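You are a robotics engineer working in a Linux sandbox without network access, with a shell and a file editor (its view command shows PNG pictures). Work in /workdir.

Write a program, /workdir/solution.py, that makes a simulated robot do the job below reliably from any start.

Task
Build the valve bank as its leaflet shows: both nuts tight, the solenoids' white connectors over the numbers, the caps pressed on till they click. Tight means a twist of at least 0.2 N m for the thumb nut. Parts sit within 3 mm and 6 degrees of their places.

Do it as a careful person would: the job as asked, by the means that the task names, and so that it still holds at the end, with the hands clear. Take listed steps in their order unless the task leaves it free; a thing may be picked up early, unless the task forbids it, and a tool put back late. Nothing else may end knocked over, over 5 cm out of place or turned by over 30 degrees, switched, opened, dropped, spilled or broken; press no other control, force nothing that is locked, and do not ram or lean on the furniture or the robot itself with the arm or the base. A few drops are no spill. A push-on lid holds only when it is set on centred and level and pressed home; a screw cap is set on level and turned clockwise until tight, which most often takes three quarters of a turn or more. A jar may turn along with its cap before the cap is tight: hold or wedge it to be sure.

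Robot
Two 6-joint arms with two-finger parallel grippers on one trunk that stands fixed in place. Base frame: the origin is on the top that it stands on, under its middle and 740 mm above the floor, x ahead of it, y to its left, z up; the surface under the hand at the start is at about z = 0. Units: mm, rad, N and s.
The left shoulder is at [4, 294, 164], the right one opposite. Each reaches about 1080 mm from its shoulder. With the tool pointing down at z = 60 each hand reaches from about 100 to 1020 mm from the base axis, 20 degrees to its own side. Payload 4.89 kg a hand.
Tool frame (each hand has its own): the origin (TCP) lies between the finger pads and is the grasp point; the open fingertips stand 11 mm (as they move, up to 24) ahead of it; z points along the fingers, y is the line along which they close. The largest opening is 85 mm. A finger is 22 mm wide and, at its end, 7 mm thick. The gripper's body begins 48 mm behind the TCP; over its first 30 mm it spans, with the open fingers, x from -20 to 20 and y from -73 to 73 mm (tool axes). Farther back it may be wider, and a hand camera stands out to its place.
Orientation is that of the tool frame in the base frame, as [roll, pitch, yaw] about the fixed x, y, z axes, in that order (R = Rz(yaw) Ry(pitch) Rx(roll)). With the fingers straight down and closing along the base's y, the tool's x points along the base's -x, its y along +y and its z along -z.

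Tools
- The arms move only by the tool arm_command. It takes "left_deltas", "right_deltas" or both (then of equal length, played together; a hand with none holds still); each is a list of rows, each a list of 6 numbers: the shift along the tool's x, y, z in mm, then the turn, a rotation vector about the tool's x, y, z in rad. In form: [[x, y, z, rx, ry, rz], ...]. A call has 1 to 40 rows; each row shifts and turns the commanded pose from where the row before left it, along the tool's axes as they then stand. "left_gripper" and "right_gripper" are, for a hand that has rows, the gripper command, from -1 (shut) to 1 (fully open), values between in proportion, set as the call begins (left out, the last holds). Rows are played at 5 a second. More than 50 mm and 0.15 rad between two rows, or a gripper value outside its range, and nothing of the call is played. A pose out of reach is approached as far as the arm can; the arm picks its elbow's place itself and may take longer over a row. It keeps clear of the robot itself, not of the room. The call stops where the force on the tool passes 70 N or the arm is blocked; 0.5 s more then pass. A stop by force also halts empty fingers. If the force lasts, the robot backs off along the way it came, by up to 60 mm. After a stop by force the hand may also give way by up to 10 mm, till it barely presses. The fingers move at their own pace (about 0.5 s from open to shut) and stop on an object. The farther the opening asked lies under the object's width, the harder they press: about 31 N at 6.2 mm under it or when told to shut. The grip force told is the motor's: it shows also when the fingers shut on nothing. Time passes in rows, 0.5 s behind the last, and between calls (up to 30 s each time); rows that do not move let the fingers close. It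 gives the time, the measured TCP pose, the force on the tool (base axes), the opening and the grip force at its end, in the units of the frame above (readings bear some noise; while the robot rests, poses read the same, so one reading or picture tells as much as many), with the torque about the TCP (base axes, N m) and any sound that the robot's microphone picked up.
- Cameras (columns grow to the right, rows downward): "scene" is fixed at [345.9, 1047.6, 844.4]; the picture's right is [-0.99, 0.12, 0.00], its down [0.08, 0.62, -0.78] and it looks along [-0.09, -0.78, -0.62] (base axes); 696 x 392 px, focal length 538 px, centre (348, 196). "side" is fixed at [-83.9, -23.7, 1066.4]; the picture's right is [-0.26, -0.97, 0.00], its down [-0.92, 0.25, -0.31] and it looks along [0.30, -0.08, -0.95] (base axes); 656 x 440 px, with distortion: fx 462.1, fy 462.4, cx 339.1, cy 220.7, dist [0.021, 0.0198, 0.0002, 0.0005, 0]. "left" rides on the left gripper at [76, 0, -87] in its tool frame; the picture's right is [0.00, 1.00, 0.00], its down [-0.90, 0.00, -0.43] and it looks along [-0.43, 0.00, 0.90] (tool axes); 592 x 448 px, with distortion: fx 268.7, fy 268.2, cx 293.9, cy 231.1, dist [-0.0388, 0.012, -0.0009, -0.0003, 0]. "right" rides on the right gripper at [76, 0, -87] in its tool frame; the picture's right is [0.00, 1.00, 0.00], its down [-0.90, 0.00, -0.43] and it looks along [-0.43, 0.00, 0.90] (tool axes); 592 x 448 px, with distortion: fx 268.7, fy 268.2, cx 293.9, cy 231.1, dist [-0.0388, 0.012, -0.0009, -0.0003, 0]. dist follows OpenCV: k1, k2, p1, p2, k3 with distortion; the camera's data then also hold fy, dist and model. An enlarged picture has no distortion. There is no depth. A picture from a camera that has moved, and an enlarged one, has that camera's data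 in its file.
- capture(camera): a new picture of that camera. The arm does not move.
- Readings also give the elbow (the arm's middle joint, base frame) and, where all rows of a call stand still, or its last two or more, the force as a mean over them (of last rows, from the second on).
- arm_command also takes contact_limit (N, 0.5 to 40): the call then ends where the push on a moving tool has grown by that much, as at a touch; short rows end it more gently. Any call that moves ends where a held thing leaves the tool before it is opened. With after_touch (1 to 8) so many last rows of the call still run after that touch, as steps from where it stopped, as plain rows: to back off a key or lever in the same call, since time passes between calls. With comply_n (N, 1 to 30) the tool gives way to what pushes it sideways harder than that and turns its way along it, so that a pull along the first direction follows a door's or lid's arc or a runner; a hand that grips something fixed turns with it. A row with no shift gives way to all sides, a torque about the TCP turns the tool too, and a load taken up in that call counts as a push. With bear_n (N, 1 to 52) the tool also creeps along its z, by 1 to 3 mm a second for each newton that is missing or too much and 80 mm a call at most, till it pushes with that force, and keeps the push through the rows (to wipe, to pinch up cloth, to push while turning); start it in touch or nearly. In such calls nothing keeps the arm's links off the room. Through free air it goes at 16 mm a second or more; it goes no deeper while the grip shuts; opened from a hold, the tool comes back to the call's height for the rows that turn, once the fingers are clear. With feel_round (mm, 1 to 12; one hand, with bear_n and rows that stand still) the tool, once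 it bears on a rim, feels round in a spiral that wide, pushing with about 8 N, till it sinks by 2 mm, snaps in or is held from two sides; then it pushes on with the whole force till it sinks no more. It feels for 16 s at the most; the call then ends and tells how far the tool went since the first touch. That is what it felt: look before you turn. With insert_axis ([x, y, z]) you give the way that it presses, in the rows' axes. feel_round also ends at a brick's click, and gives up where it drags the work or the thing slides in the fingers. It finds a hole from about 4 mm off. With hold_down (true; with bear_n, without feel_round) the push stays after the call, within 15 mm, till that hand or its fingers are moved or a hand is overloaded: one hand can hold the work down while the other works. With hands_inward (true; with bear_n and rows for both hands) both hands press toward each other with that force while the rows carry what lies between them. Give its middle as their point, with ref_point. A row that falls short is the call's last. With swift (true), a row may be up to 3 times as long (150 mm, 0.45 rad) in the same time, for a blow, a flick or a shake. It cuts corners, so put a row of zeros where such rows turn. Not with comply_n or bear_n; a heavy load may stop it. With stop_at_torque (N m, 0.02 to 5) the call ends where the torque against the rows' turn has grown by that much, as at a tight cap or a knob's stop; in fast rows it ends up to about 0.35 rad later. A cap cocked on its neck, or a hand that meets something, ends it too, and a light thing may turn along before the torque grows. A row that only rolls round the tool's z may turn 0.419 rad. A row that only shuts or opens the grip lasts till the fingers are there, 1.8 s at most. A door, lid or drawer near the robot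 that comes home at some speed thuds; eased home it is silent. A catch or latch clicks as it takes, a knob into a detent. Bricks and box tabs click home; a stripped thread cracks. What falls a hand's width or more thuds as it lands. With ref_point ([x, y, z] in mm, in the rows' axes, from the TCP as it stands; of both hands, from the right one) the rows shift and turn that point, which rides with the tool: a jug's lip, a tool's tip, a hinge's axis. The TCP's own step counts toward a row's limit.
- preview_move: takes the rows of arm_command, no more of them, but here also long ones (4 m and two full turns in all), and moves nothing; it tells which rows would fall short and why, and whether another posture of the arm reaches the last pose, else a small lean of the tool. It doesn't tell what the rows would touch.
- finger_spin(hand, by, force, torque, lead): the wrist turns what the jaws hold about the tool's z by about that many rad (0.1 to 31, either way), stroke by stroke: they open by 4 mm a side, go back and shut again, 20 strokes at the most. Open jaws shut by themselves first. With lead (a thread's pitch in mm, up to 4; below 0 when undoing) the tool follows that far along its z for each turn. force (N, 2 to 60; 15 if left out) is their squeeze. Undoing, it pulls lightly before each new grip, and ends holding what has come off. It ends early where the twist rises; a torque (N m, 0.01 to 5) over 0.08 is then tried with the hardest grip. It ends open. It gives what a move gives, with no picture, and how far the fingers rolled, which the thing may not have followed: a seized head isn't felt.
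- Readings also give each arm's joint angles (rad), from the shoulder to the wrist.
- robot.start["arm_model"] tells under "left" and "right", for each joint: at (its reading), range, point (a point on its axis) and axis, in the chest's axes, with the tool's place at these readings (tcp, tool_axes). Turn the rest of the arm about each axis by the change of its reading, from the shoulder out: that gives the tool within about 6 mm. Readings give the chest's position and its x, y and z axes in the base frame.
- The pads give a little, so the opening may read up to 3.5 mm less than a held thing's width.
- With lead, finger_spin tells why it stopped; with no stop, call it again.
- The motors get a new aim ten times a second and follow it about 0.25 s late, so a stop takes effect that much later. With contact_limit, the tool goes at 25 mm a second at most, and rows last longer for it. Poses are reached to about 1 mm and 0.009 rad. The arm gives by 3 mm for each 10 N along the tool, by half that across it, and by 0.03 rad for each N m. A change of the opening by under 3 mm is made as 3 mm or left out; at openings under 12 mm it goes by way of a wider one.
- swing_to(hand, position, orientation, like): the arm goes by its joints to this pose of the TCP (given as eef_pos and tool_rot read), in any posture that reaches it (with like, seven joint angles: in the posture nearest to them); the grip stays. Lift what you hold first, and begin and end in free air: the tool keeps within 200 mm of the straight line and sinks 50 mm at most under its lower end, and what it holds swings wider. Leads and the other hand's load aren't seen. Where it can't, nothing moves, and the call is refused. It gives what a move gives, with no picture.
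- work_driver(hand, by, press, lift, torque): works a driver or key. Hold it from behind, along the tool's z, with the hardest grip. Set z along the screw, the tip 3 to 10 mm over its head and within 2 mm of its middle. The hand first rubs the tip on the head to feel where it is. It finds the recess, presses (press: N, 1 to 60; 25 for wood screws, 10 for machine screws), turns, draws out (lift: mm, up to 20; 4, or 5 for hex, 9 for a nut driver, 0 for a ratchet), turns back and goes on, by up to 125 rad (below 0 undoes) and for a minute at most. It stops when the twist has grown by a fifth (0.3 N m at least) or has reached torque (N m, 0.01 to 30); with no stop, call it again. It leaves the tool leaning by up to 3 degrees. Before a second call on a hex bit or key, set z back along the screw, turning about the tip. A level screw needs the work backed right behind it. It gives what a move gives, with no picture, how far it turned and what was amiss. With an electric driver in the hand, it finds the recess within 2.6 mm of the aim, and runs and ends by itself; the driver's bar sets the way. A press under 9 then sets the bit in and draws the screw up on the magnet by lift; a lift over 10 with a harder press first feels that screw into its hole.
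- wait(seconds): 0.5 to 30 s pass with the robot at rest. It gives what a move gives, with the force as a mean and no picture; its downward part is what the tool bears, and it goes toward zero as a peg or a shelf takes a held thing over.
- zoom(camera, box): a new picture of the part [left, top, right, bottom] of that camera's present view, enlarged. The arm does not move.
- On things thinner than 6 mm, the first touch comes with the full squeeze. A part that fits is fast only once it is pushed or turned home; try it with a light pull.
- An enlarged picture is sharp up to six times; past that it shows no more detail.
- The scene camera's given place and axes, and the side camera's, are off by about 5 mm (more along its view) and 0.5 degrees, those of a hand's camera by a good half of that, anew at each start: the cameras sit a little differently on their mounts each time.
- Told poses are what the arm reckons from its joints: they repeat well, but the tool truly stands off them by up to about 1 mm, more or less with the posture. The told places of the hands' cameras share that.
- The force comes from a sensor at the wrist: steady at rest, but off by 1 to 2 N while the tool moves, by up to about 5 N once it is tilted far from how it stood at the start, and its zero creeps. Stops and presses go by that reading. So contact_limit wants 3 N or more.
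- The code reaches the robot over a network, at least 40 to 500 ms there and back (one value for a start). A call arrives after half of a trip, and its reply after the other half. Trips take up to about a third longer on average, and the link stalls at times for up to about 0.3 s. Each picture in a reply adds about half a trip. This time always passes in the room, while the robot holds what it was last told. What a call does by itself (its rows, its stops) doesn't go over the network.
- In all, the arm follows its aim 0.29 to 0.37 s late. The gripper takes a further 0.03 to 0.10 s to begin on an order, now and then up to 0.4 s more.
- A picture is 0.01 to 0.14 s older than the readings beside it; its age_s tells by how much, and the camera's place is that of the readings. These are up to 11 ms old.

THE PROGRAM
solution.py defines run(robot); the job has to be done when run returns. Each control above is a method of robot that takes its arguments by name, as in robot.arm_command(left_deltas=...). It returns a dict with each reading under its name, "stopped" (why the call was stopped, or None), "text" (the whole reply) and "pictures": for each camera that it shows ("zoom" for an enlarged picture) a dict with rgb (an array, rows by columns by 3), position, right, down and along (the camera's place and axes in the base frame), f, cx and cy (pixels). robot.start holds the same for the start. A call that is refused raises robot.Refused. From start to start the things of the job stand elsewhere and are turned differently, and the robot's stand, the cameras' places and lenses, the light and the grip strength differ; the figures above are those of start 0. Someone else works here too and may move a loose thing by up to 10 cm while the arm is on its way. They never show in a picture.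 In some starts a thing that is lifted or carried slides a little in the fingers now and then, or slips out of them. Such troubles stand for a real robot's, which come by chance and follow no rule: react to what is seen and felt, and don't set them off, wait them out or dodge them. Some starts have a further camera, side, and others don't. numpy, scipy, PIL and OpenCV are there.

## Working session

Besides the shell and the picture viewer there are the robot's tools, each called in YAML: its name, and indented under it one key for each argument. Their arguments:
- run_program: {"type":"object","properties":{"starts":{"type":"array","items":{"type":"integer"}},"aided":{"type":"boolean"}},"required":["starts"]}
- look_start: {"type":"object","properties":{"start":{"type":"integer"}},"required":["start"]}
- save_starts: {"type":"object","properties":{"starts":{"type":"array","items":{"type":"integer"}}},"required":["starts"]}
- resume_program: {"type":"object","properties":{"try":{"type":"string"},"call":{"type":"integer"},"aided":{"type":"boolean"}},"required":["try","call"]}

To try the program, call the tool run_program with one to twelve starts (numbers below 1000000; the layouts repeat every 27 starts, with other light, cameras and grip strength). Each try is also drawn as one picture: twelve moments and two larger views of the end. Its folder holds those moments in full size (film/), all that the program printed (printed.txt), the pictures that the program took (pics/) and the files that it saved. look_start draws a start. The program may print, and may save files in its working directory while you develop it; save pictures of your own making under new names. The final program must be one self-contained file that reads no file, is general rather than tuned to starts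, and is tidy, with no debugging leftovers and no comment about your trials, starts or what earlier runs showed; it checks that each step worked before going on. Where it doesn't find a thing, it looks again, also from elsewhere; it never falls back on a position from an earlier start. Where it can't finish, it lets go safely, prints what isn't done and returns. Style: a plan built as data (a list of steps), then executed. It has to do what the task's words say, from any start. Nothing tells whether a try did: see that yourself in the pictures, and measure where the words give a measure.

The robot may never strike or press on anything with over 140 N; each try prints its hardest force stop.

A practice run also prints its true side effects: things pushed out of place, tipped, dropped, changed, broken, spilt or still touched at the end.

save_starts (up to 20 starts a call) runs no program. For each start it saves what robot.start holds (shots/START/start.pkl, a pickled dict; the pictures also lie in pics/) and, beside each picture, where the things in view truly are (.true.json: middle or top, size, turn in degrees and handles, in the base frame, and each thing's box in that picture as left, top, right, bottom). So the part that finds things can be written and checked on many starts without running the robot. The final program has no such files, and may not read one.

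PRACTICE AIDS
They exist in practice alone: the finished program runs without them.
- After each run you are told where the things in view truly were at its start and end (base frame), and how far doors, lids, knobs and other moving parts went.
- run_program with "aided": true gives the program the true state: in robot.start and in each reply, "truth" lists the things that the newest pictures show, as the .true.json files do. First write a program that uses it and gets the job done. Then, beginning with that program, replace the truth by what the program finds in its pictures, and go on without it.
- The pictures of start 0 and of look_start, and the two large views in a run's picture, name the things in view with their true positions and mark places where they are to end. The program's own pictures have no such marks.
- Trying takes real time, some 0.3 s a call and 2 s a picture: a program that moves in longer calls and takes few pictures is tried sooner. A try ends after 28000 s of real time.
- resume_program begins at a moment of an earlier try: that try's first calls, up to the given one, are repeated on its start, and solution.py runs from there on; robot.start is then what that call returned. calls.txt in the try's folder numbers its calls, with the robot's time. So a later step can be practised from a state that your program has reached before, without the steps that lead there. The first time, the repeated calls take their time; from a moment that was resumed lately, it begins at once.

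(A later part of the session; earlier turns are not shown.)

run_program:
  starts: [3,1,2,4,6,7,9,11]
  aided: true

```text
start 3: the program ran to its end; ended at 227 s after 169 calls; force stops 0; side effects: none; picture: runs/023_start3/film.png
truly, at the start (base frame, mm): valve cartridge middle [392.0, 192.0, 39.0], turned 177.0 degrees; valve cartridge middle [384.0, 79.0, 39.0], turned -21.0 degrees; valve cartridge middle [389.0, -124.0, 39.0], turned 76.0 degrees; clamp bar middle [174.0, 204.0, 18.0], turned -73.0 degrees; red solenoid middle [213.0, -501.0, 16.0], turned -93.0 degrees; black solenoid middle [151.0, -174.0, 16.0], turned -39.0 degrees; green solenoid middle [329.0, -276.0, 16.0], turned 117.0 degrees; thumb nut middle [271.0, -374.0, 9.0], turned 75.0 degrees; thumb nut middle [98.0, -262.0, 9.0], turned -19.0 degrees; solenoid cap middle [164.0, -30.0, 8.0], turned -73.0 degrees; solenoid cap middle [349.0, -408.0, 8.0], turned 74.0 degrees; solenoid cap middle [375.0, -607.0, 8.0], turned -50.0 degrees; stock carton middle [599.0, 214.0, 45.0], turned -91.0 degrees; stock carton middle [599.0, -420.0, 50.0], turned -89.0 degrees; valve bank leaflet middle [537.0, -103.0, 133.0], turned -91.0 degrees; stock carton middle [599.0, 394.0, 60.0], turned -89.0 degrees
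truly, at the end (base frame, mm): valve cartridge middle [254.0, -103.0, 61.0], turned 147.0 degrees; valve cartridge middle [254.0, -50.0, 61.0], turned -96.0 degrees; valve cartridge middle [425.0, -3.0, 12.0], turned -177.0 degrees; clamp bar middle [174.0, 204.0, 18.0], turned -73.0 degrees; red solenoid middle [213.0, -501.0, 16.0], turned -93.0 degrees; black solenoid middle [151.0, -174.0, 16.0], turned -39.0 degrees; green solenoid middle [329.0, -276.0, 16.0], turned 117.0 degrees; thumb nut middle [271.0, -374.0, 9.0], turned 75.0 degrees; thumb nut middle [98.0, -262.0, 9.0], turned -19.0 degrees; solenoid cap middle [164.0, -30.0, 8.0], turned -73.0 degrees; solenoid cap middle [349.0, -408.0, 8.0], turned 74.0 degrees; solenoid cap middle [375.0, -607.0, 8.0], turned -50.0 degrees; valve bank leaflet middle [537.0, -103.0, 133.0], turned -91.0 degrees

start 1: the program ran to its end; ended at 799 s after 514 calls; force stops 0; side effects: none; picture: runs/023_start1/film.png
truly, at the start (base frame, mm): valve cartridge middle [306.0, 152.0, 39.0], turned -131.0 degrees; valve cartridge middle [164.0, 65.0, 39.0], turned 115.0 degrees; valve cartridge middle [241.0, 301.0, 39.0], turned 60.0 degrees; clamp bar middle [120.0, 229.0, 18.0], turned -55.0 degrees; red solenoid middle [247.0, -360.0, 16.0], turned 145.0 degrees; black solenoid middle [373.0, -222.0, 16.0], turned 93.0 degrees; green solenoid middle [344.0, -342.0, 16.0], turned -1.0 degrees; thumb nut middle [177.0, -242.0, 9.0], turned 35.0 degrees; thumb nut middle [296.0, -298.0, 9.0], turned 72.0 degrees; solenoid cap middle [378.0, -14.0, 8.0], turned -47.0 degrees; solenoid cap middle [324.0, -84.0, 8.0], turned 132.0 degrees; solenoid cap middle [394.0, -77.0, 8.0],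 turned -168.0 degrees; valve bank leaflet middle [528.0, -3.0, 133.0], turned -90.0 degrees; stock carton middle [599.0, -320.0, 50.0], turned -90.0 degrees; stock carton middle [599.0, 314.0, 45.0], turned -91.0 degrees; cartridge rack middle [327.0, 297.0, 10.0], turned -90.0 degrees
truly, at the end (base frame, mm): valve cartridge middle [254.0, -55.0, 61.0], turned -130.0 degrees; valve cartridge middle [254.0, -3.0, 61.0], turned 145.0 degrees; valve cartridge middle [254.0, 49.0, 61.0], turned -61.0 degrees; clamp bar middle [254.0, -4.0, 54.0], turned -90.0 degrees; red solenoid middle [248.0, 48.0, 74.0], turned -90.0 degrees; black solenoid middle [248.0, -2.0, 74.0], turned -90.0 degrees; green solenoid middle [248.0, -55.0, 74.0], turned -90.0 degrees; thumb nut middle [254.0, -103.0, 67.0], turned 172.0 degrees; thumb nut middle [254.0, 97.0, 67.0], turned 103.0 degrees; solenoid cap middle [254.0, 49.0, 99.0], turned -47.0 degrees; solenoid cap middle [254.0, -55.0, 100.0], turned -138.0 degrees; solenoid cap middle [254.0, -3.0, 100.0], turned 147.0 degrees
The valve bank is built.

start 2: the program ran to its end; ended at 897 s after 540 calls; force stops 0; side effects: none; picture: runs/023_start2/film.png
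truly, at the start (base frame, mm): valve cartridge middle [61.0, 153.0, 39.0], turned -86.0 degrees; valve cartridge middle [405.0, 198.0, 39.0], turned 59.0 degrees; valve cartridge middle [366.0, 76.0, 11.0], turned 134.0 degrees; clamp bar middle [223.0, 337.0, 18.0], turned -82.0 degrees; red solenoid middle [123.0, -92.0, 16.0], turned -27.0 degrees; black solenoid middle [271.0, -392.0, 16.0], turned -27.0 degrees; green solenoid middle [277.0, -182.0, 16.0], turned -135.0 degrees; thumb nut middle [196.0, -455.0, 9.0], turned -158.0 degrees; thumb nut middle [406.0, -264.0, 9.0], turned 28.0 degrees; solenoid cap middle [174.0, -219.0, 8.0], turned 15.0 degrees; solenoid cap middle [382.0, -344.0, 8.0], turned -146.0 degrees; solenoid cap middle [62.0, -163.0, 8.0], turned 153.0 degrees; stock carton middle [599.0, 314.0, 45.0], turned -91.0 degrees; valve bank leaflet middle [569.0, -5.0, 133.0], turned -91.0 degrees; stock carton middle [599.0, -320.0, 50.0], turned -90.0 degrees; cartridge rack middle [327.0, 297.0, 10.0], turned -90.0 degrees
truly, at the end (base frame, mm): valve cartridge middle [254.0, -3.0, 61.0], turned 88.0 degrees; valve cartridge middle [254.0, -56.0, 61.0], turned 101.0 degrees; clamp bar middle [253.0, -4.0, 54.0], turned -90.0 degrees; red solenoid middle [247.0, 49.0, 74.0], turned -90.0 degrees; black solenoid middle [248.0, -2.0, 74.0], turned -90.0 degrees; green solenoid middle [248.0, -55.0, 74.0], turned -90.0 degrees; thumb nut middle [254.0, -103.0, 67.0], turned 152.0 degrees; thumb nut middle [254.0, 97.0, 67.0], turned 122.0 degrees; solenoid cap middle [254.0, 49.0, 100.0], turned -75.0 degrees; solenoid cap middle [254.0, -56.0, 99.0], turned -147.0 degrees; solenoid cap middle [254.0, -3.0, 99.0], turned 152.0 degrees
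The valve bank is built.

start 4: the program ran to its end; ended at 851 s after 577 calls; force stops 0; side effects: none; picture: runs/023_start4/film.png
truly, at the start (base frame, mm): valve cartridge middle [346.0, 58.0, 39.0], turned -139.0 degrees; valve cartridge middle [319.0, 164.0, 39.0], turned 118.0 degrees; valve cartridge middle [361.0, -6.0, 39.0], turned 130.0 degrees; clamp bar middle [245.0, 311.0, 18.0], turned -84.0 degrees; red solenoid middle [300.0, -278.0, 16.0], turned -69.0 degrees; black solenoid middle [77.0, -174.0, 16.0], turned -130.0 degrees; green solenoid middle [188.0, -11.0, 16.0], turned 82.0 degrees; thumb nut middle [333.0, -333.0, 9.0], turned 95.0 degrees; thumb nut middle [275.0, -380.0, 9.0], turned 168.0 degrees; solenoid cap middle [209.0, -394.0, 8.0], turned -11.0 degrees; solenoid cap middle [135.0, -40.0, 8.0], turned -154.0 degrees; solenoid cap middle [290.0, -200.0, 8.0], turned 110.0 degrees; stock carton middle [599.0, -320.0, 50.0], turned -90.0 degrees; stock carton middle [599.0, 314.0, 45.0], turned -91.0 degrees; valve bank leaflet middle [543.0, -1.0, 133.0], turned -89.0 degrees; stock carton middle [599.0, -500.0, 65.0], turned -90.0 degrees
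truly, at the end (base frame, mm): valve cartridge middle [254.0, -55.0, 61.0], turned -139.0 degrees; valve cartridge middle [254.0, 49.0, 61.0], turned 4.0 degrees; valve cartridge middle [254.0, -3.0, 61.0], turned 161.0 degrees; clamp bar middle [254.0, -2.0, 54.0], turned -90.0 degrees; red solenoid middle [248.0, 49.0, 74.0], turned -90.0 degrees; black solenoid middle [248.0, -3.0, 74.0], turned -90.0 degrees; green solenoid middle [249.0, -55.0, 74.0], turned -90.0 degrees; thumb nut middle [254.0, 97.0, 67.0], turned 141.0 degrees; thumb nut middle [254.0, -103.0, 67.0], turned -62.0 degrees; solenoid cap middle [254.0, -55.0, 99.0], turned 19.0 degrees; solenoid cap middle [254.0, -3.0, 100.0], turned -169.0 degrees; solenoid cap middle [254.0, 49.0, 100.0], turned -160.0 degrees
The valve bank is built.

start 6: the program ran to its end; ended at 967 s after 648 calls; force stops 0; side effects: none; picture: runs/023_start6/film.png
truly, at the start (base frame, mm): valve cartridge middle [143.0, 107.0, 39.0], turned -56.0 degrees; valve cartridge middle [352.0, -15.0, 39.0], turned 54.0 degrees; valve cartridge middle [347.0, -119.0, 39.0], turned -23.0 degrees; clamp bar middle [216.0, 200.0, 18.0], turned -89.0 degrees; red solenoid middle [325.0, -265.0, 16.0], turned -114.0 degrees; black solenoid middle [148.0, -276.0, 16.0], turned 20.0 degrees; green solenoid middle [134.0, -66.0, 16.0], turned -71.0 degrees; thumb nut middle [285.0, -441.0, 9.0], turned 53.0 degrees; thumb nut middle [427.0, -389.0, 9.0], turned 23.0 degrees; solenoid cap middle [379.0, -536.0, 8.0], turned 39.0 degrees; solenoid cap middle [377.0, -207.0, 8.0], turned -36.0 degrees; stock carton middle [599.0, -420.0, 50.0], turned -89.0 degrees; stock carton middle [599.0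, -600.0, 65.0], turned -90.0 degrees; valve bank leaflet middle [519.0, -103.0, 133.0], turned -92.0 degrees; stock carton middle [599.0, 214.0, 45.0], turned -91.0 degrees; cartridge rack middle [327.0, 197.0, 10.0], turned -90.0 degrees
truly, at the end (base frame, mm): valve cartridge middle [254.0, -51.0, 61.0], turned 169.0 degrees; valve cartridge middle [254.0, -103.0, 61.0], turned 89.0 degrees; valve cartridge middle [254.0, -155.0, 61.0], turned -6.0 degrees; clamp bar middle [254.0, -104.0, 54.0], turned -90.0 degrees; red solenoid middle [248.0, -52.0, 74.0], turned -90.0 degrees; black solenoid middle [248.0, -103.0, 74.0], turned -91.0 degrees; green solenoid middle [248.0, -155.0, 74.0], turned -90.0 degrees; thumb nut middle [254.0, -3.0, 67.0], turned -177.0 degrees; thumb nut middle [254.0, -203.0, 67.0], turned 89.0 degrees; solenoid cap middle [254.0, -103.0, 100.0], turned 55.0 degrees; solenoid cap middle [176.0, -362.0, 8.0], turned -46.0 degrees; solenoid cap middle [255.0, -51.0, 100.0], turned -36.0 degrees; valve bank leaflet middle [519.0, -103.0, 133.0], turned -92.0 degrees; stock carton middle [599.0, -420.0, 50.0], turned -89.0 degrees

start 7: the program ran to its end; ended at 818 s after 526 calls; force stops 0; side effects: none; picture: runs/023_start7/film.png
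truly, at the start (base frame, mm): valve cartridge middle [159.0, 52.0, 39.0], turned -170.0 degrees; valve cartridge middle [377.0, 142.0, 39.0], turned 121.0 degrees; valve cartridge middle [350.0, -61.0, 39.0], turned -22.0 degrees; clamp bar middle [212.0, 332.0, 18.0], turned -91.0 degrees; red solenoid middle [313.0, -465.0, 16.0], turned 65.0 degrees; black solenoid middle [249.0, -293.0, 16.0], turned -38.0 degrees; green solenoid middle [386.0, -316.0, 16.0], turned 33.0 degrees; thumb nut middle [340.0, -238.0, 9.0], turned -82.0 degrees; thumb nut middle [63.0, -285.0, 9.0], turned 74.0 degrees; solenoid cap middle [100.0, -6.0, 8.0], turned -30.0 degrees; solenoid cap middle [396.0, -145.0, 8.0], turned 74.0 degrees; solenoid cap middle [346.0, -179.0, 8.0], turned -135.0 degrees; stock carton middle [599.0, 314.0, 45.0], turned -91.0 degrees; stock carton middle [599.0, 494.0, 60.0], turned -90.0 degrees; valve bank leaflet middle [528.0, -3.0, 133.0], turned -90.0 degrees; stock carton middle [599.0, -320.0, 50.0], turned -90.0 degrees
truly, at the end (base frame, mm): valve cartridge middle [254.0, 49.0, 61.0], turned 76.0 degrees; valve cartridge middle [254.0, -55.0, 61.0], turned 138.0 degrees; valve cartridge middle [254.0, -3.0, 61.0], turned -7.0 degrees; clamp bar middle [254.0, -4.0, 54.0], turned -90.0 degrees; red solenoid middle [248.0, 49.0, 74.0], turned -90.0 degrees; black solenoid middle [248.0, -4.0, 74.0], turned -90.0 degrees; green solenoid middle [248.0, -56.0, 74.0], turned -91.0 degrees; thumb nut middle [254.0, 97.0, 67.0], turned -41.0 degrees; thumb nut middle [254.0, -103.0, 67.0], turned -58.0 degrees; solenoid cap middle [254.0, -55.0, 99.0], turned -90.0 degrees; solenoid cap middle [254.0, -3.0, 99.0], turned 29.0 degrees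; solenoid cap middle [254.0, 49.0, 100.0], turned -135.0 degrees
The valve bank is built.

start 9: the program ran to its end; ended at 837 s after 505 calls; force stops 0; side effects: none; picture: runs/023_start9/film.png
truly, at the start (base frame, mm): valve cartridge middle [226.0, 357.0, 39.0], turned 55.0 degrees; valve cartridge middle [352.0, -147.0, 39.0], turned -152.0 degrees; valve cartridge middle [404.0, 181.0, 39.0], turned -7.0 degrees; clamp bar middle [180.0, 184.0, 18.0], turned -118.0 degrees; red solenoid middle [235.0, -596.0, 16.0], turned -83.0 degrees; black solenoid middle [175.0, -91.0, 16.0], turned 66.0 degrees; green solenoid middle [287.0, -326.0, 16.0], turned 27.0 degrees; thumb nut middle [381.0, -399.0, 9.0], turned 44.0 degrees; thumb nut middle [389.0, -451.0, 9.0], turned -77.0 degrees; solenoid cap middle [390.0, -42.0, 8.0], turned -147.0 degrees; solenoid cap middle [332.0, -504.0, 8.0], turned 91.0 degrees; solenoid cap middle [105.0, -223.0, 8.0], turned 16.0 degrees; stock carton middle [599.0, -420.0, 50.0], turned -89.0 degrees; stock carton middle [599.0, 394.0, 60.0], turned -89.0 degrees; valve bank leaflet middle [528.0, -103.0, 133.0], turned -90.0 degrees; stock carton middle [599.0, 214.0, 45.0], turned -91.0 degrees
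truly, at the end (base frame, mm): valve cartridge middle [254.0, -51.0, 61.0], turned -80.0 degrees; valve cartridge middle [254.0, -103.0, 61.0], turned -107.0 degrees; valve cartridge middle [254.0, -155.0, 61.0], turned 37.0 degrees; clamp bar middle [254.0, -103.0, 54.0], turned -90.0 degrees; red solenoid middle [248.0, -51.0, 74.0], turned -90.0 degrees; black solenoid middle [248.0, -103.0, 74.0], turned -90.0 degrees; green solenoid middle [248.0, -156.0, 74.0], turned -89.0 degrees; thumb nut middle [254.0, -3.0, 67.0], turned 85.0 degrees; thumb nut middle [254.0, -203.0, 67.0], turned -78.0 degrees; solenoid cap middle [254.0, -103.0, 99.0], turned -177.0 degrees; solenoid cap middle [254.0, -155.0, 99.0], turned 106.0 degrees; solenoid cap middle [254.0, -51.0, 100.0], turned -104.0 degrees
The valve bank is built.

start 11: the program ran to its end; ended at 1152 s after 707 calls; force stops 0; side effects: none; picture: runs/023_start11/film.png
truly, at the start (base frame, mm): valve cartridge middle [371.0, 108.0, 39.0], turned 10.0 degrees; valve cartridge middle [84.0, 203.0, 39.0], turned 119.0 degrees; valve cartridge middle [424.0, 280.0, 39.0], turned -47.0 degrees; clamp bar middle [249.0, 341.0, 18.0], turned -89.0 degrees; red solenoid middle [325.0, -237.0, 16.0], turned -78.0 degrees; black solenoid middle [234.0, -212.0, 16.0], turned 147.0 degrees; green solenoid middle [220.0, -460.0, 16.0], turned -13.0 degrees; thumb nut middle [325.0, -450.0, 9.0], turned -21.0 degrees; thumb nut middle [43.0, -197.0, 9.0], turned -114.0 degrees; solenoid cap middle [78.0, 17.0, 8.0], turned -72.0 degrees; solenoid cap middle [302.0, -291.0, 8.0], turned -5.0 degrees; solenoid cap middle [387.0, -341.0, 8.0], turned -59.0 degrees; stock carton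 middle [599.0, 314.0, 45.0], turned -91.0 degrees; stock carton middle [599.0, 494.0, 60.0], turned -90.0 degrees; stock carton middle [599.0, -320.0, 50.0], turned -90.0 degrees; valve bank leaflet middle [528.0, -3.0, 133.0], turned -90.0 degrees
truly, at the end (base frame, mm): valve cartridge middle [254.0, -3.0, 61.0], turned 28.0 degrees; valve cartridge middle [254.0, 49.0, 61.0], turned 92.0 degrees; valve cartridge middle [254.0, -55.0, 61.0], turned -81.0 degrees; clamp bar middle [254.0, -3.0, 54.0], turned -90.0 degrees; red solenoid middle [248.0, 49.0, 74.0], turned -90.0 degrees; black solenoid middle [248.0, -4.0, 74.0], turned -90.0 degrees; green solenoid middle [220.0, -460.0, 16.0], turned -13.0 degrees; thumb nut middle [254.0, 97.0, 67.0], turned 27.0 degrees; thumb nut middle [254.0, -103.0, 67.0], turned -27.0 degrees; solenoid cap middle [78.0, 17.0, 8.0], turned -72.0 degrees; solenoid cap middle [302.0, -291.0, 8.0], turned -5.0 degrees; solenoid cap middle [387.0, -341.0, 8.0], turned -59.0 degrees; valve bank leaflet middle [528.0, -3.0, 133.0], turned -90.0 degrees; cartridge rack middle [327.0, 297.0, 10.0], turned -90.0 degrees; bar rest middle [249.0, 341.0, 7.0], turned -89.0 degrees
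```

```bash
cd /workdir; ls src dev runs | head -100; wc -l src/*.py
```

```text
dev:
__pycache__
cam.py
ed.py
env.py
fake.py
hooks.py
ids.py
kin0.py
lg.sh
lib0.py
lib1.py
mk.sh
mont.py
sv.py
t1.py
truth.py
world.py

runs:
003_start0
004_start0
005_start0
006_start0
007_start0
008_start0
009_start0
010_start0
011_start0
012_start0
013_start0
014_start0
015_start0
016_start0
017_start0
018_start0
019_start10
019_start12
019_start14
019_start15
019_start19
019_start2
019_start21
019_start23
019_start24
019_start3
019_start5
019_start8
020_start12
020_start15
020_start2
020_start24
021_start14
021_start20
021_start21
021_start23
021_start25
021_start8
022_start0
022_start3
022_start5
022_start8
023_start1
023_start11
023_start2
023_start3
023_start4
023_start6
023_start7
023_start9

src:
a_base.py
b_shapes.py
c_view.py
d_kin.py
e_room.py
f_arm.py
g_things.py
h_chart.py
i_bench.py
j_grips.py
k_handling.py
l_job.py
   84 src/a_base.py
  126 src/b_shapes.py
  153 src/c_view.py
   90 src/d_kin.py
  145 src/e_room.py
  188 src/f_arm.py
  119 src/g_things.py
  289 src/h_chart.py
  249 src/i_bench.py
  139 src/j_grips.py
  135 src/k_handling.py
  226 src/l_job.py
 1943 total
```

```bash
cd /workdir; cat src/k_handling.py src/l_job.py
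```

```text
# ---------------------------------------------------------------- taking and setting down

NEAR_HEIGHT, TOUCH_FORCE, SLACK = 45.0, 5.0, 2.5


class Hold:
    """A part in the fingers. `held` is its pose in the tool's frame."""

    def __init__(self, arm, move, place):
        self.arm, self.move, self.kind = arm, move, move.part.kind
        centring = shift(y=-(inverse(arm.pose) @ place @ move.grip.pose)[1, 3])
        self.held = centring @ inverse(arm.pose) @ place
        self.frame = apply(inverse(arm.pose), self.part.frame)
        view = self.look()
        place, fit = self.part.refit(view, 2)
        self.held = inverse(arm.pose) @ place
        self.scale = view.scale(self.part.middle)
        _, pixels, normals = outline(view, self.kind.shape, inverse(view.pose) @ place)
        gaps, strengths = nearest_edges(view, pixels, normals, self.scale)
        crosswise = (np.abs(normals[:, 1]) > 0.7) & (strengths > EDGE_CONTRAST) & (np.abs(gaps) < self.scale)
        self.marks = (pixels + gaps[:, None] * normals)[crosswise], normals[crosswise]
        debug('gripped', self, fit, view)

    @property
    def part(self):
        return Part(self.kind, self.arm.pose @ self.held)

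    @property
    def grip(self):
        """The grip as it has turned out."""
        return self.move.grip._replace(pose=inverse(self.held))

    def look(self):
        return self.arm.look(apply(self.arm.pose, self.frame))

    def has_slid(self):
        """Whether the part's edges have left the places where they showed when it was gripped."""
        view = self.look()
        gaps, strengths = nearest_edges(view, *self.marks, 1.5 * self.scale)
        still = (np.abs(gaps) < 0.5 * self.scale) & (strengths > EDGE_CONTRAST / 2)
        debug('gauge', view, still, gaps / self.scale)
        return still.sum() < 0.5 * len(still)


def grips_part(arm, grip):
    return grip.width - 4 < arm.opening < grip.width + 2.5


def approach(bench, kind, seat):
    """Brings the open hand over the part to be moved next; returns the move, as seen from there."""
    for _ in range(5):
        if bench.lacks(kind):
            bench.search([kind])
        move = choose_move(bench, kind, seat)
        if move.arm is not bench.arm:
            bench.swap()
        bench.failed_grips.append(move.place @ move.grip.pose)
        bench.travel(hover(move.place @ move.grip.pose), move.grip.width + FINGER_ROOM)
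        part = bench.sight(move.part)
        if part and part.kind is move.part.kind:
            place = min(part.kind.alike(part.pose), key=lambda pose: apart(pose, move.place))
            costs = grip_costs(bench, bench.arm, part.kind, move.grip, [place], part, SLACK)
            if apart(place, move.place) < 15 and np.isfinite(costs[0]):
                return move._replace(part=part, place=place)
        debug('replan', part and part.middle, move.part.middle)
    raise Trouble(f'no {kind.name} is found where it was seen')


def take(bench, move):
    """Comes down over a part, with a last look on the way, and grips it."""
    arm, grip, part = bench.arm, move.grip, Part(move.part.kind, move.place)
    if arm.probe(part.pose @ grip.pose @ shift(z=-NEAR_HEIGHT), 8):
        raise Trouble(f'something is in the way over the {part.kind.name}')
    view = bench.look(part.frame, but=move.part)
    place, fit = part.refit(view, 3, 6)
    dz = fit.values[2]
    if abs(fit.values[2]) < 2.5:
        place, fit = part.refit(view, 2)
    debug('near', move, place, fit, dz, view)
    bench.loose.remove(move.part)
    if fit.support < 0.55:
        raise Trouble(f'the {part.kind.name} is no longer where it was seen')
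    near = place @ grip.pose @ shift(z=-NEAR_HEIGHT)
    arm.glide(near, 50)
    arm.settle(near, within=0.6)
    if arm.probe(arm.aim @ shift(z=NEAR_HEIGHT), TOUCH_FORCE):
        if (inverse(near) @ arm.pose)[2, 3] < NEAR_HEIGHT - 8:
            raise Trouble(f'the fingers came down on something at the {part.kind.name}')
        arm.withdraw(1.5)
    arm.grip(0)
    if not grips_part(arm, grip):
        raise Trouble(f'the fingers missed the {part.kind.name}')
    bench.hold = Hold(arm, move, place)
    bench.failed_grips.pop()


def lift(bench):
    """Draws the hand back along its fingers, till it is high over the bench."""
    arm = bench.arm
    tips = apply(arm.pose, [0, 0, tip_ahead(arm.opening)])
    lowest = min(tips[2], bench.hold.part.corners[:, 2].min()) if bench.hold else tips[2]
    clear = STEM_TOP + 40 if norm(tips[:2] - bench.manifold[:2, 3]) < 140 else HOVER_HEIGHT
    if lowest < clear - 5:
        arm.withdraw((clear - lowest) / -arm.pose[2, 2])


def let_go(bench):
    bench.arm.grip(bench.hold.grip.width + FINGER_ROOM)
    bench.hold = None


def set_down(bench):
    """Stands the held part on a free spot of the bench."""
    arm, hold = bench.arm, bench.hold
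    attitude = UPRIGHT if hold.move.attitude is None else hold.move.attitude
    spots = bench.free_spots(hold.move.part.middle)
    for slack in (0, SLACK):
        crowding, place = onto_spot(bench, arm, hold.kind, hold.grip, attitude, spots, slack)
        if np.isfinite(crowding):
            break
    else:
        raise Trouble(f'there is no room to set the {hold.kind.name} down')
    tool = place @ hold.grip.pose
    bench.travel(hover(tool))
    hold.has_slid()
    if not arm.probe(shift(z=10) @ tool, 6):
        arm.probe(shift(z=-8) @ tool, 4, speed=15)
    if arm.pose[2, 3] - tool[2, 3] > 12:
        bench.furniture.append((Shape([Rod(25, 0, 20, 'grey')]), shift(*place[:2, 3])))
        raise Trouble(f'something is in the way where the {hold.kind.name} was to stand')
    let_go(bench)
    bench.note(Part(hold.kind, hold.kind.plain(place)))
    lift(bench)


# ---------------------------------------------------------------- fitting parts

# `seat` is the part's place in the manifold's frame. Coming down, it meets the bank at the
# height `entry` and can be lowered to `rest`; from there `finish` takes it on.
Step = namedtuple('Step', 'title kind seat entry rest finish')
ATTEMPTS, DEPTH_TOLERANCE = 8, 3.5
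PITCH, ROLL_ROW, ROLL_END, TIGHT = 1.0, 0.41, 2.9, 0.2


def fetch(bench, step):
    """Gets a part into the fingers in a grip that suits its seat, by way of free spots if need be."""
    for _ in range(8):
        move = approach(bench, step.kind, bench.manifold @ step.seat)
        take(bench, move)
        if move.attitude is None:
            return
        lift(bench)
        set_down(bench)
    raise Trouble(f'no {step.kind.name} can be got into a good grip')


def offer(bench, step):
    """Brings the held part right over its seat."""
    arm, hold = bench.arm, bench.hold
    lift(bench)
    seat = bench.manifold @ step.seat
    crowding, place = onto_seat(bench, arm, step.kind, hold.grip, seat, SLACK)
    if not np.isfinite(crowding):
        raise Trouble(f'there is no room at the seat of the {step.kind.name}')
    over = shift(z=step.entry + 10 - seat[2, 3]) @ inverse(bench.manifold) @ place
    bench.travel(shift(z=STEM_TOP + 30 - step.entry) @ bench.manifold @ over @ inverse(hold.held))
    if arm.probe(bench.manifold @ over @ inverse(hold.held), 8):
        raise Trouble(f'something is in the way over the seat of the {step.kind.name}')
    if hold.has_slid():
        raise Trouble(f'the {step.kind.name} has slid in the fingers')
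    view = bench.look(but=MANIFOLD)
    view.screens.append(hold.part.thing)
    manifold, fit = refine([view], MANIFOLD, bench.manifold, (2, 2, 0, 0, 0, 0.01), FINE_REACHES)
    debug('manifold', manifold, fit, view)
    if fit.support < 0.5:
        raise Trouble('the manifold does not show where it should be')
    bench.manifold = manifold
    tool = manifold @ over @ inverse(hold.held)
    arm.glide(tool, 50)
    arm.settle(tool)


def lower(bench, step):
    """Lowers the held part onto its seat; where it catches, it is eased or felt in."""
    arm, hold = bench.arm, bench.hold

    def left(tool):
        debug('left', (tool @ hold.held)[2, 3] - step.rest)
        return (tool @ hold.held)[2, 3] - step.rest

    arm.probe(shift(z=-left(arm.pose) - DEPTH_TOLERANCE) @ arm.aim, TOUCH_FORCE)
    for options in ({'comply_n': 3}, {'feel_round': 4}, {'comply_n': 3}):
        if left(arm.bear(6 if step.kind is NUT else 10, **options)) < DEPTH_TOLERANCE:
            return
    raise Trouble(f'the {step.kind.name} does not go onto its seat')


def leave(bench, step):
    """Leaves a part that only has to lie on its seat."""
    let_go(bench)


def roll_rows(arm, way, lead=0.0):
    """Rows that roll the hand as far as it goes: clockwise for a way of 1."""
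    count = int((ROLL_END + way * arm.side * arm.joints[5]) / ROLL_ROW)
    return [[0, 0, lead * ROLL_ROW / (2 * PI), 0, 0, way * ROLL_ROW]] * count


def start_thread(bench):
    """Turns the held nut onto its thread under a light push, and tries it with a pull."""
    arm = bench.arm
    axis = shift(*bench.hold.held[:2, 3])
    step = untwist(axis @ twist([0, 0, PITCH * ROW_TURN / (2 * PI), 0, 0, ROW_TURN]) @ inverse(axis))
    count = min(int((ROLL_END + arm.side * arm.joints[5]) / ROW_TURN), ROWS_A_CALL)
    arm.play([step] * count, bear_n=5, stop_at_torque=TIGHT)
    arm.aim = arm.pose
    debug('started')
    if not arm.probe(shift(z=6) @ arm.aim, 9, speed=8):
        raise Trouble('the thumb nut has not caught its thread')
    debug('pulled')


def screw_tight(bench, step):
    """Runs a nut down its thread stroke by stroke, and wrenches it tight."""
    arm, grip = bench.arm, bench.hold.grip
    start_thread(bench)
    depth = (arm.pose @ bench.hold.held)[2, 3] - arm.pose[2, 3]
    let_go(bench)
    stud = (bench.manifold @ step.seat)[:2, 3]
    arm.glide(hand_pose([*stud, step.rest - PITCH - depth], heading(arm.aim) + PI), 50)

    def grips_anew():
        arm.grip(grip.width + FINGER_ROOM)
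        rows = roll_rows(arm, -1)
        if rows and arm.play(rows):
            raise Trouble('the hand met something as it rolled back')
        arm.grip(0)
        if not grips_part(arm, grip):
            raise Trouble('the thumb nut is no longer between the fingers')

    for _ in range(14):
        grips_anew()
        stopped = arm.play(roll_rows(arm, 1, PITCH), stop_at_torque=TIGHT)
        debug('stroke', stopped)
        if stopped:
            grips_anew()
            stopped = arm.play([[0, 0, 0, 0, 0, 0.06]] * 20, stop_at_torque=TIGHT + 0.02)
            debug('check', stopped)
            if stopped and 'torque grew' in stopped:
                arm.play([[0, 0, 0, 0, 0, 0.06]] * 18)
                debug('wrench', None)
                arm.grip(grip.width + FINGER_ROOM)
                debug('opened', None)
                return
    raise Trouble('the thumb nut does not get tight')


def press_on(bench, step):
    """Lets a cap go on its stem, and presses it with the shut fingertips till it clicks."""
    arm = bench.arm
    first = len(arm.heard) - 3
    top = (bench.manifold @ step.seat @ shift(z=17))[:3, 3]
    let_go(bench)
    arm.withdraw(22)
    arm.grip(0)
    over = hand_pose(top + (tip_ahead(0) + 6) * UP, heading(arm.aim) + PI)
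    arm.glide(over, 50)
    arm.probe(shift(z=-12) @ arm.aim, TOUCH_FORCE, speed=15)
    for force in (26, 34, 44):
        pose = arm.bear(force)
        debug('press', force, pose[2, 3] - tip_ahead(0))
        if any('snap' in sound or 'click' in sound for sound in arm.heard[first:]):
            arm.withdraw(10)
            arm.grip(40)
            return
    raise Trouble('the cap does not click')


def confirm(bench, step):
    """Looks whether a part sits on its seat, and lists it as fitted."""
    lift(bench)
    part = Part(step.kind, bench.manifold @ step.seat)
    view = bench.look(part.frame)
    pose, fit = part.refit(view, 0.7, 3)
    debug('confirm', step, pose, fit, view)
    if fit.support < 0.5 or norm(fit.values[:3]) > 3 or abs(fit.values[5]) > 0.06:
        raise Trouble(f'the {step.kind.name} does not sit right')
    bench.fitted.append(part)


def recover(bench):
    """Gets the hand clear after a mishap, and sets down what it still holds."""
    arm = bench.arm
    if bench.hold and not grips_part(arm, bench.hold.grip):
        bench.hold = None
    if not bench.hold and arm.reading('grip_force') > 5:
        arm.grip(arm.opening + FINGER_ROOM)
    lift(bench)
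    if bench.hold:
        set_down(bench)


def carry_out(bench, step):
    """Does one step, beginning it anew after a mishap."""
    seat = (bench.manifold @ step.seat)[:3, 3]
    bench.open_seats = [(step.kind, np.r_[seat[:2], z]) for z in (seat[2], step.rest)]
    for attempt in range(ATTEMPTS):
        try:
            if attempt:
                recover(bench)
            fetch(bench, step)
            offer(bench, step)
            lower(bench, step)
            step.finish(bench, step)
            confirm(bench, step)
            return
        except (Trouble, bench.arm.robot.Refused) as trouble:
            print(f'{step.title}: {trouble}')
    raise Trouble(f'{ATTEMPTS} attempts have failed')


# ---------------------------------------------------------------- the job

def make_plan(solenoids):
    """The leaflet's steps, with the solenoids in the order of the stations."""
    stations = list(enumerate(STATIONS, 1))
    plan = [Step(f'cartridge into bore {n}', CARTRIDGE, shift(x, 0, 22), DECK, 22, leave) for n, x in stations]
    plan += [Step('clamp bar over the stems', BAR, shift(z=BAR_TOP - 8), STEM_TOP, BAR_TOP - 8, leave)]
    plan += [Step(f'thumb nut {n} tight', NUT, shift(x, 0, BAR_TOP), 66, 65.3, screw_tight)
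             for n, x in enumerate(STUDS, 1)]
    plan += [Step(f'{kind.name} onto station {n}', kind, shift(x, 0, BAR_TOP), STEM_TOP, BAR_TOP, leave)
             for kind, (n, x) in zip(solenoids, stations)]
    plan += [Step(f'cap onto station {n}', CAP, shift(x, 0, 91), STEM_TOP, 91.7, press_on) for n, x in stations]
    return plan


def survey(bench):
    """Gets to know the bench; returns the plan."""
    bench.raise_hands()
    bench.find_fixtures()
    bench.swap()
    bench.calibrate()
    plan = make_plan(bench.read_leaflet())
    bench.search(PARTS)
    return plan


def run(robot):
    bench = Bench(robot)
    plan = survey(bench)
    try:
        while plan:
            carry_out(bench, plan[0])
            debug('done', plan[0])
            plan.pop(0)
        bench.swap()
        print('The valve bank is built.')
    except Trouble as trouble:
        print(trouble, len(plan))
```

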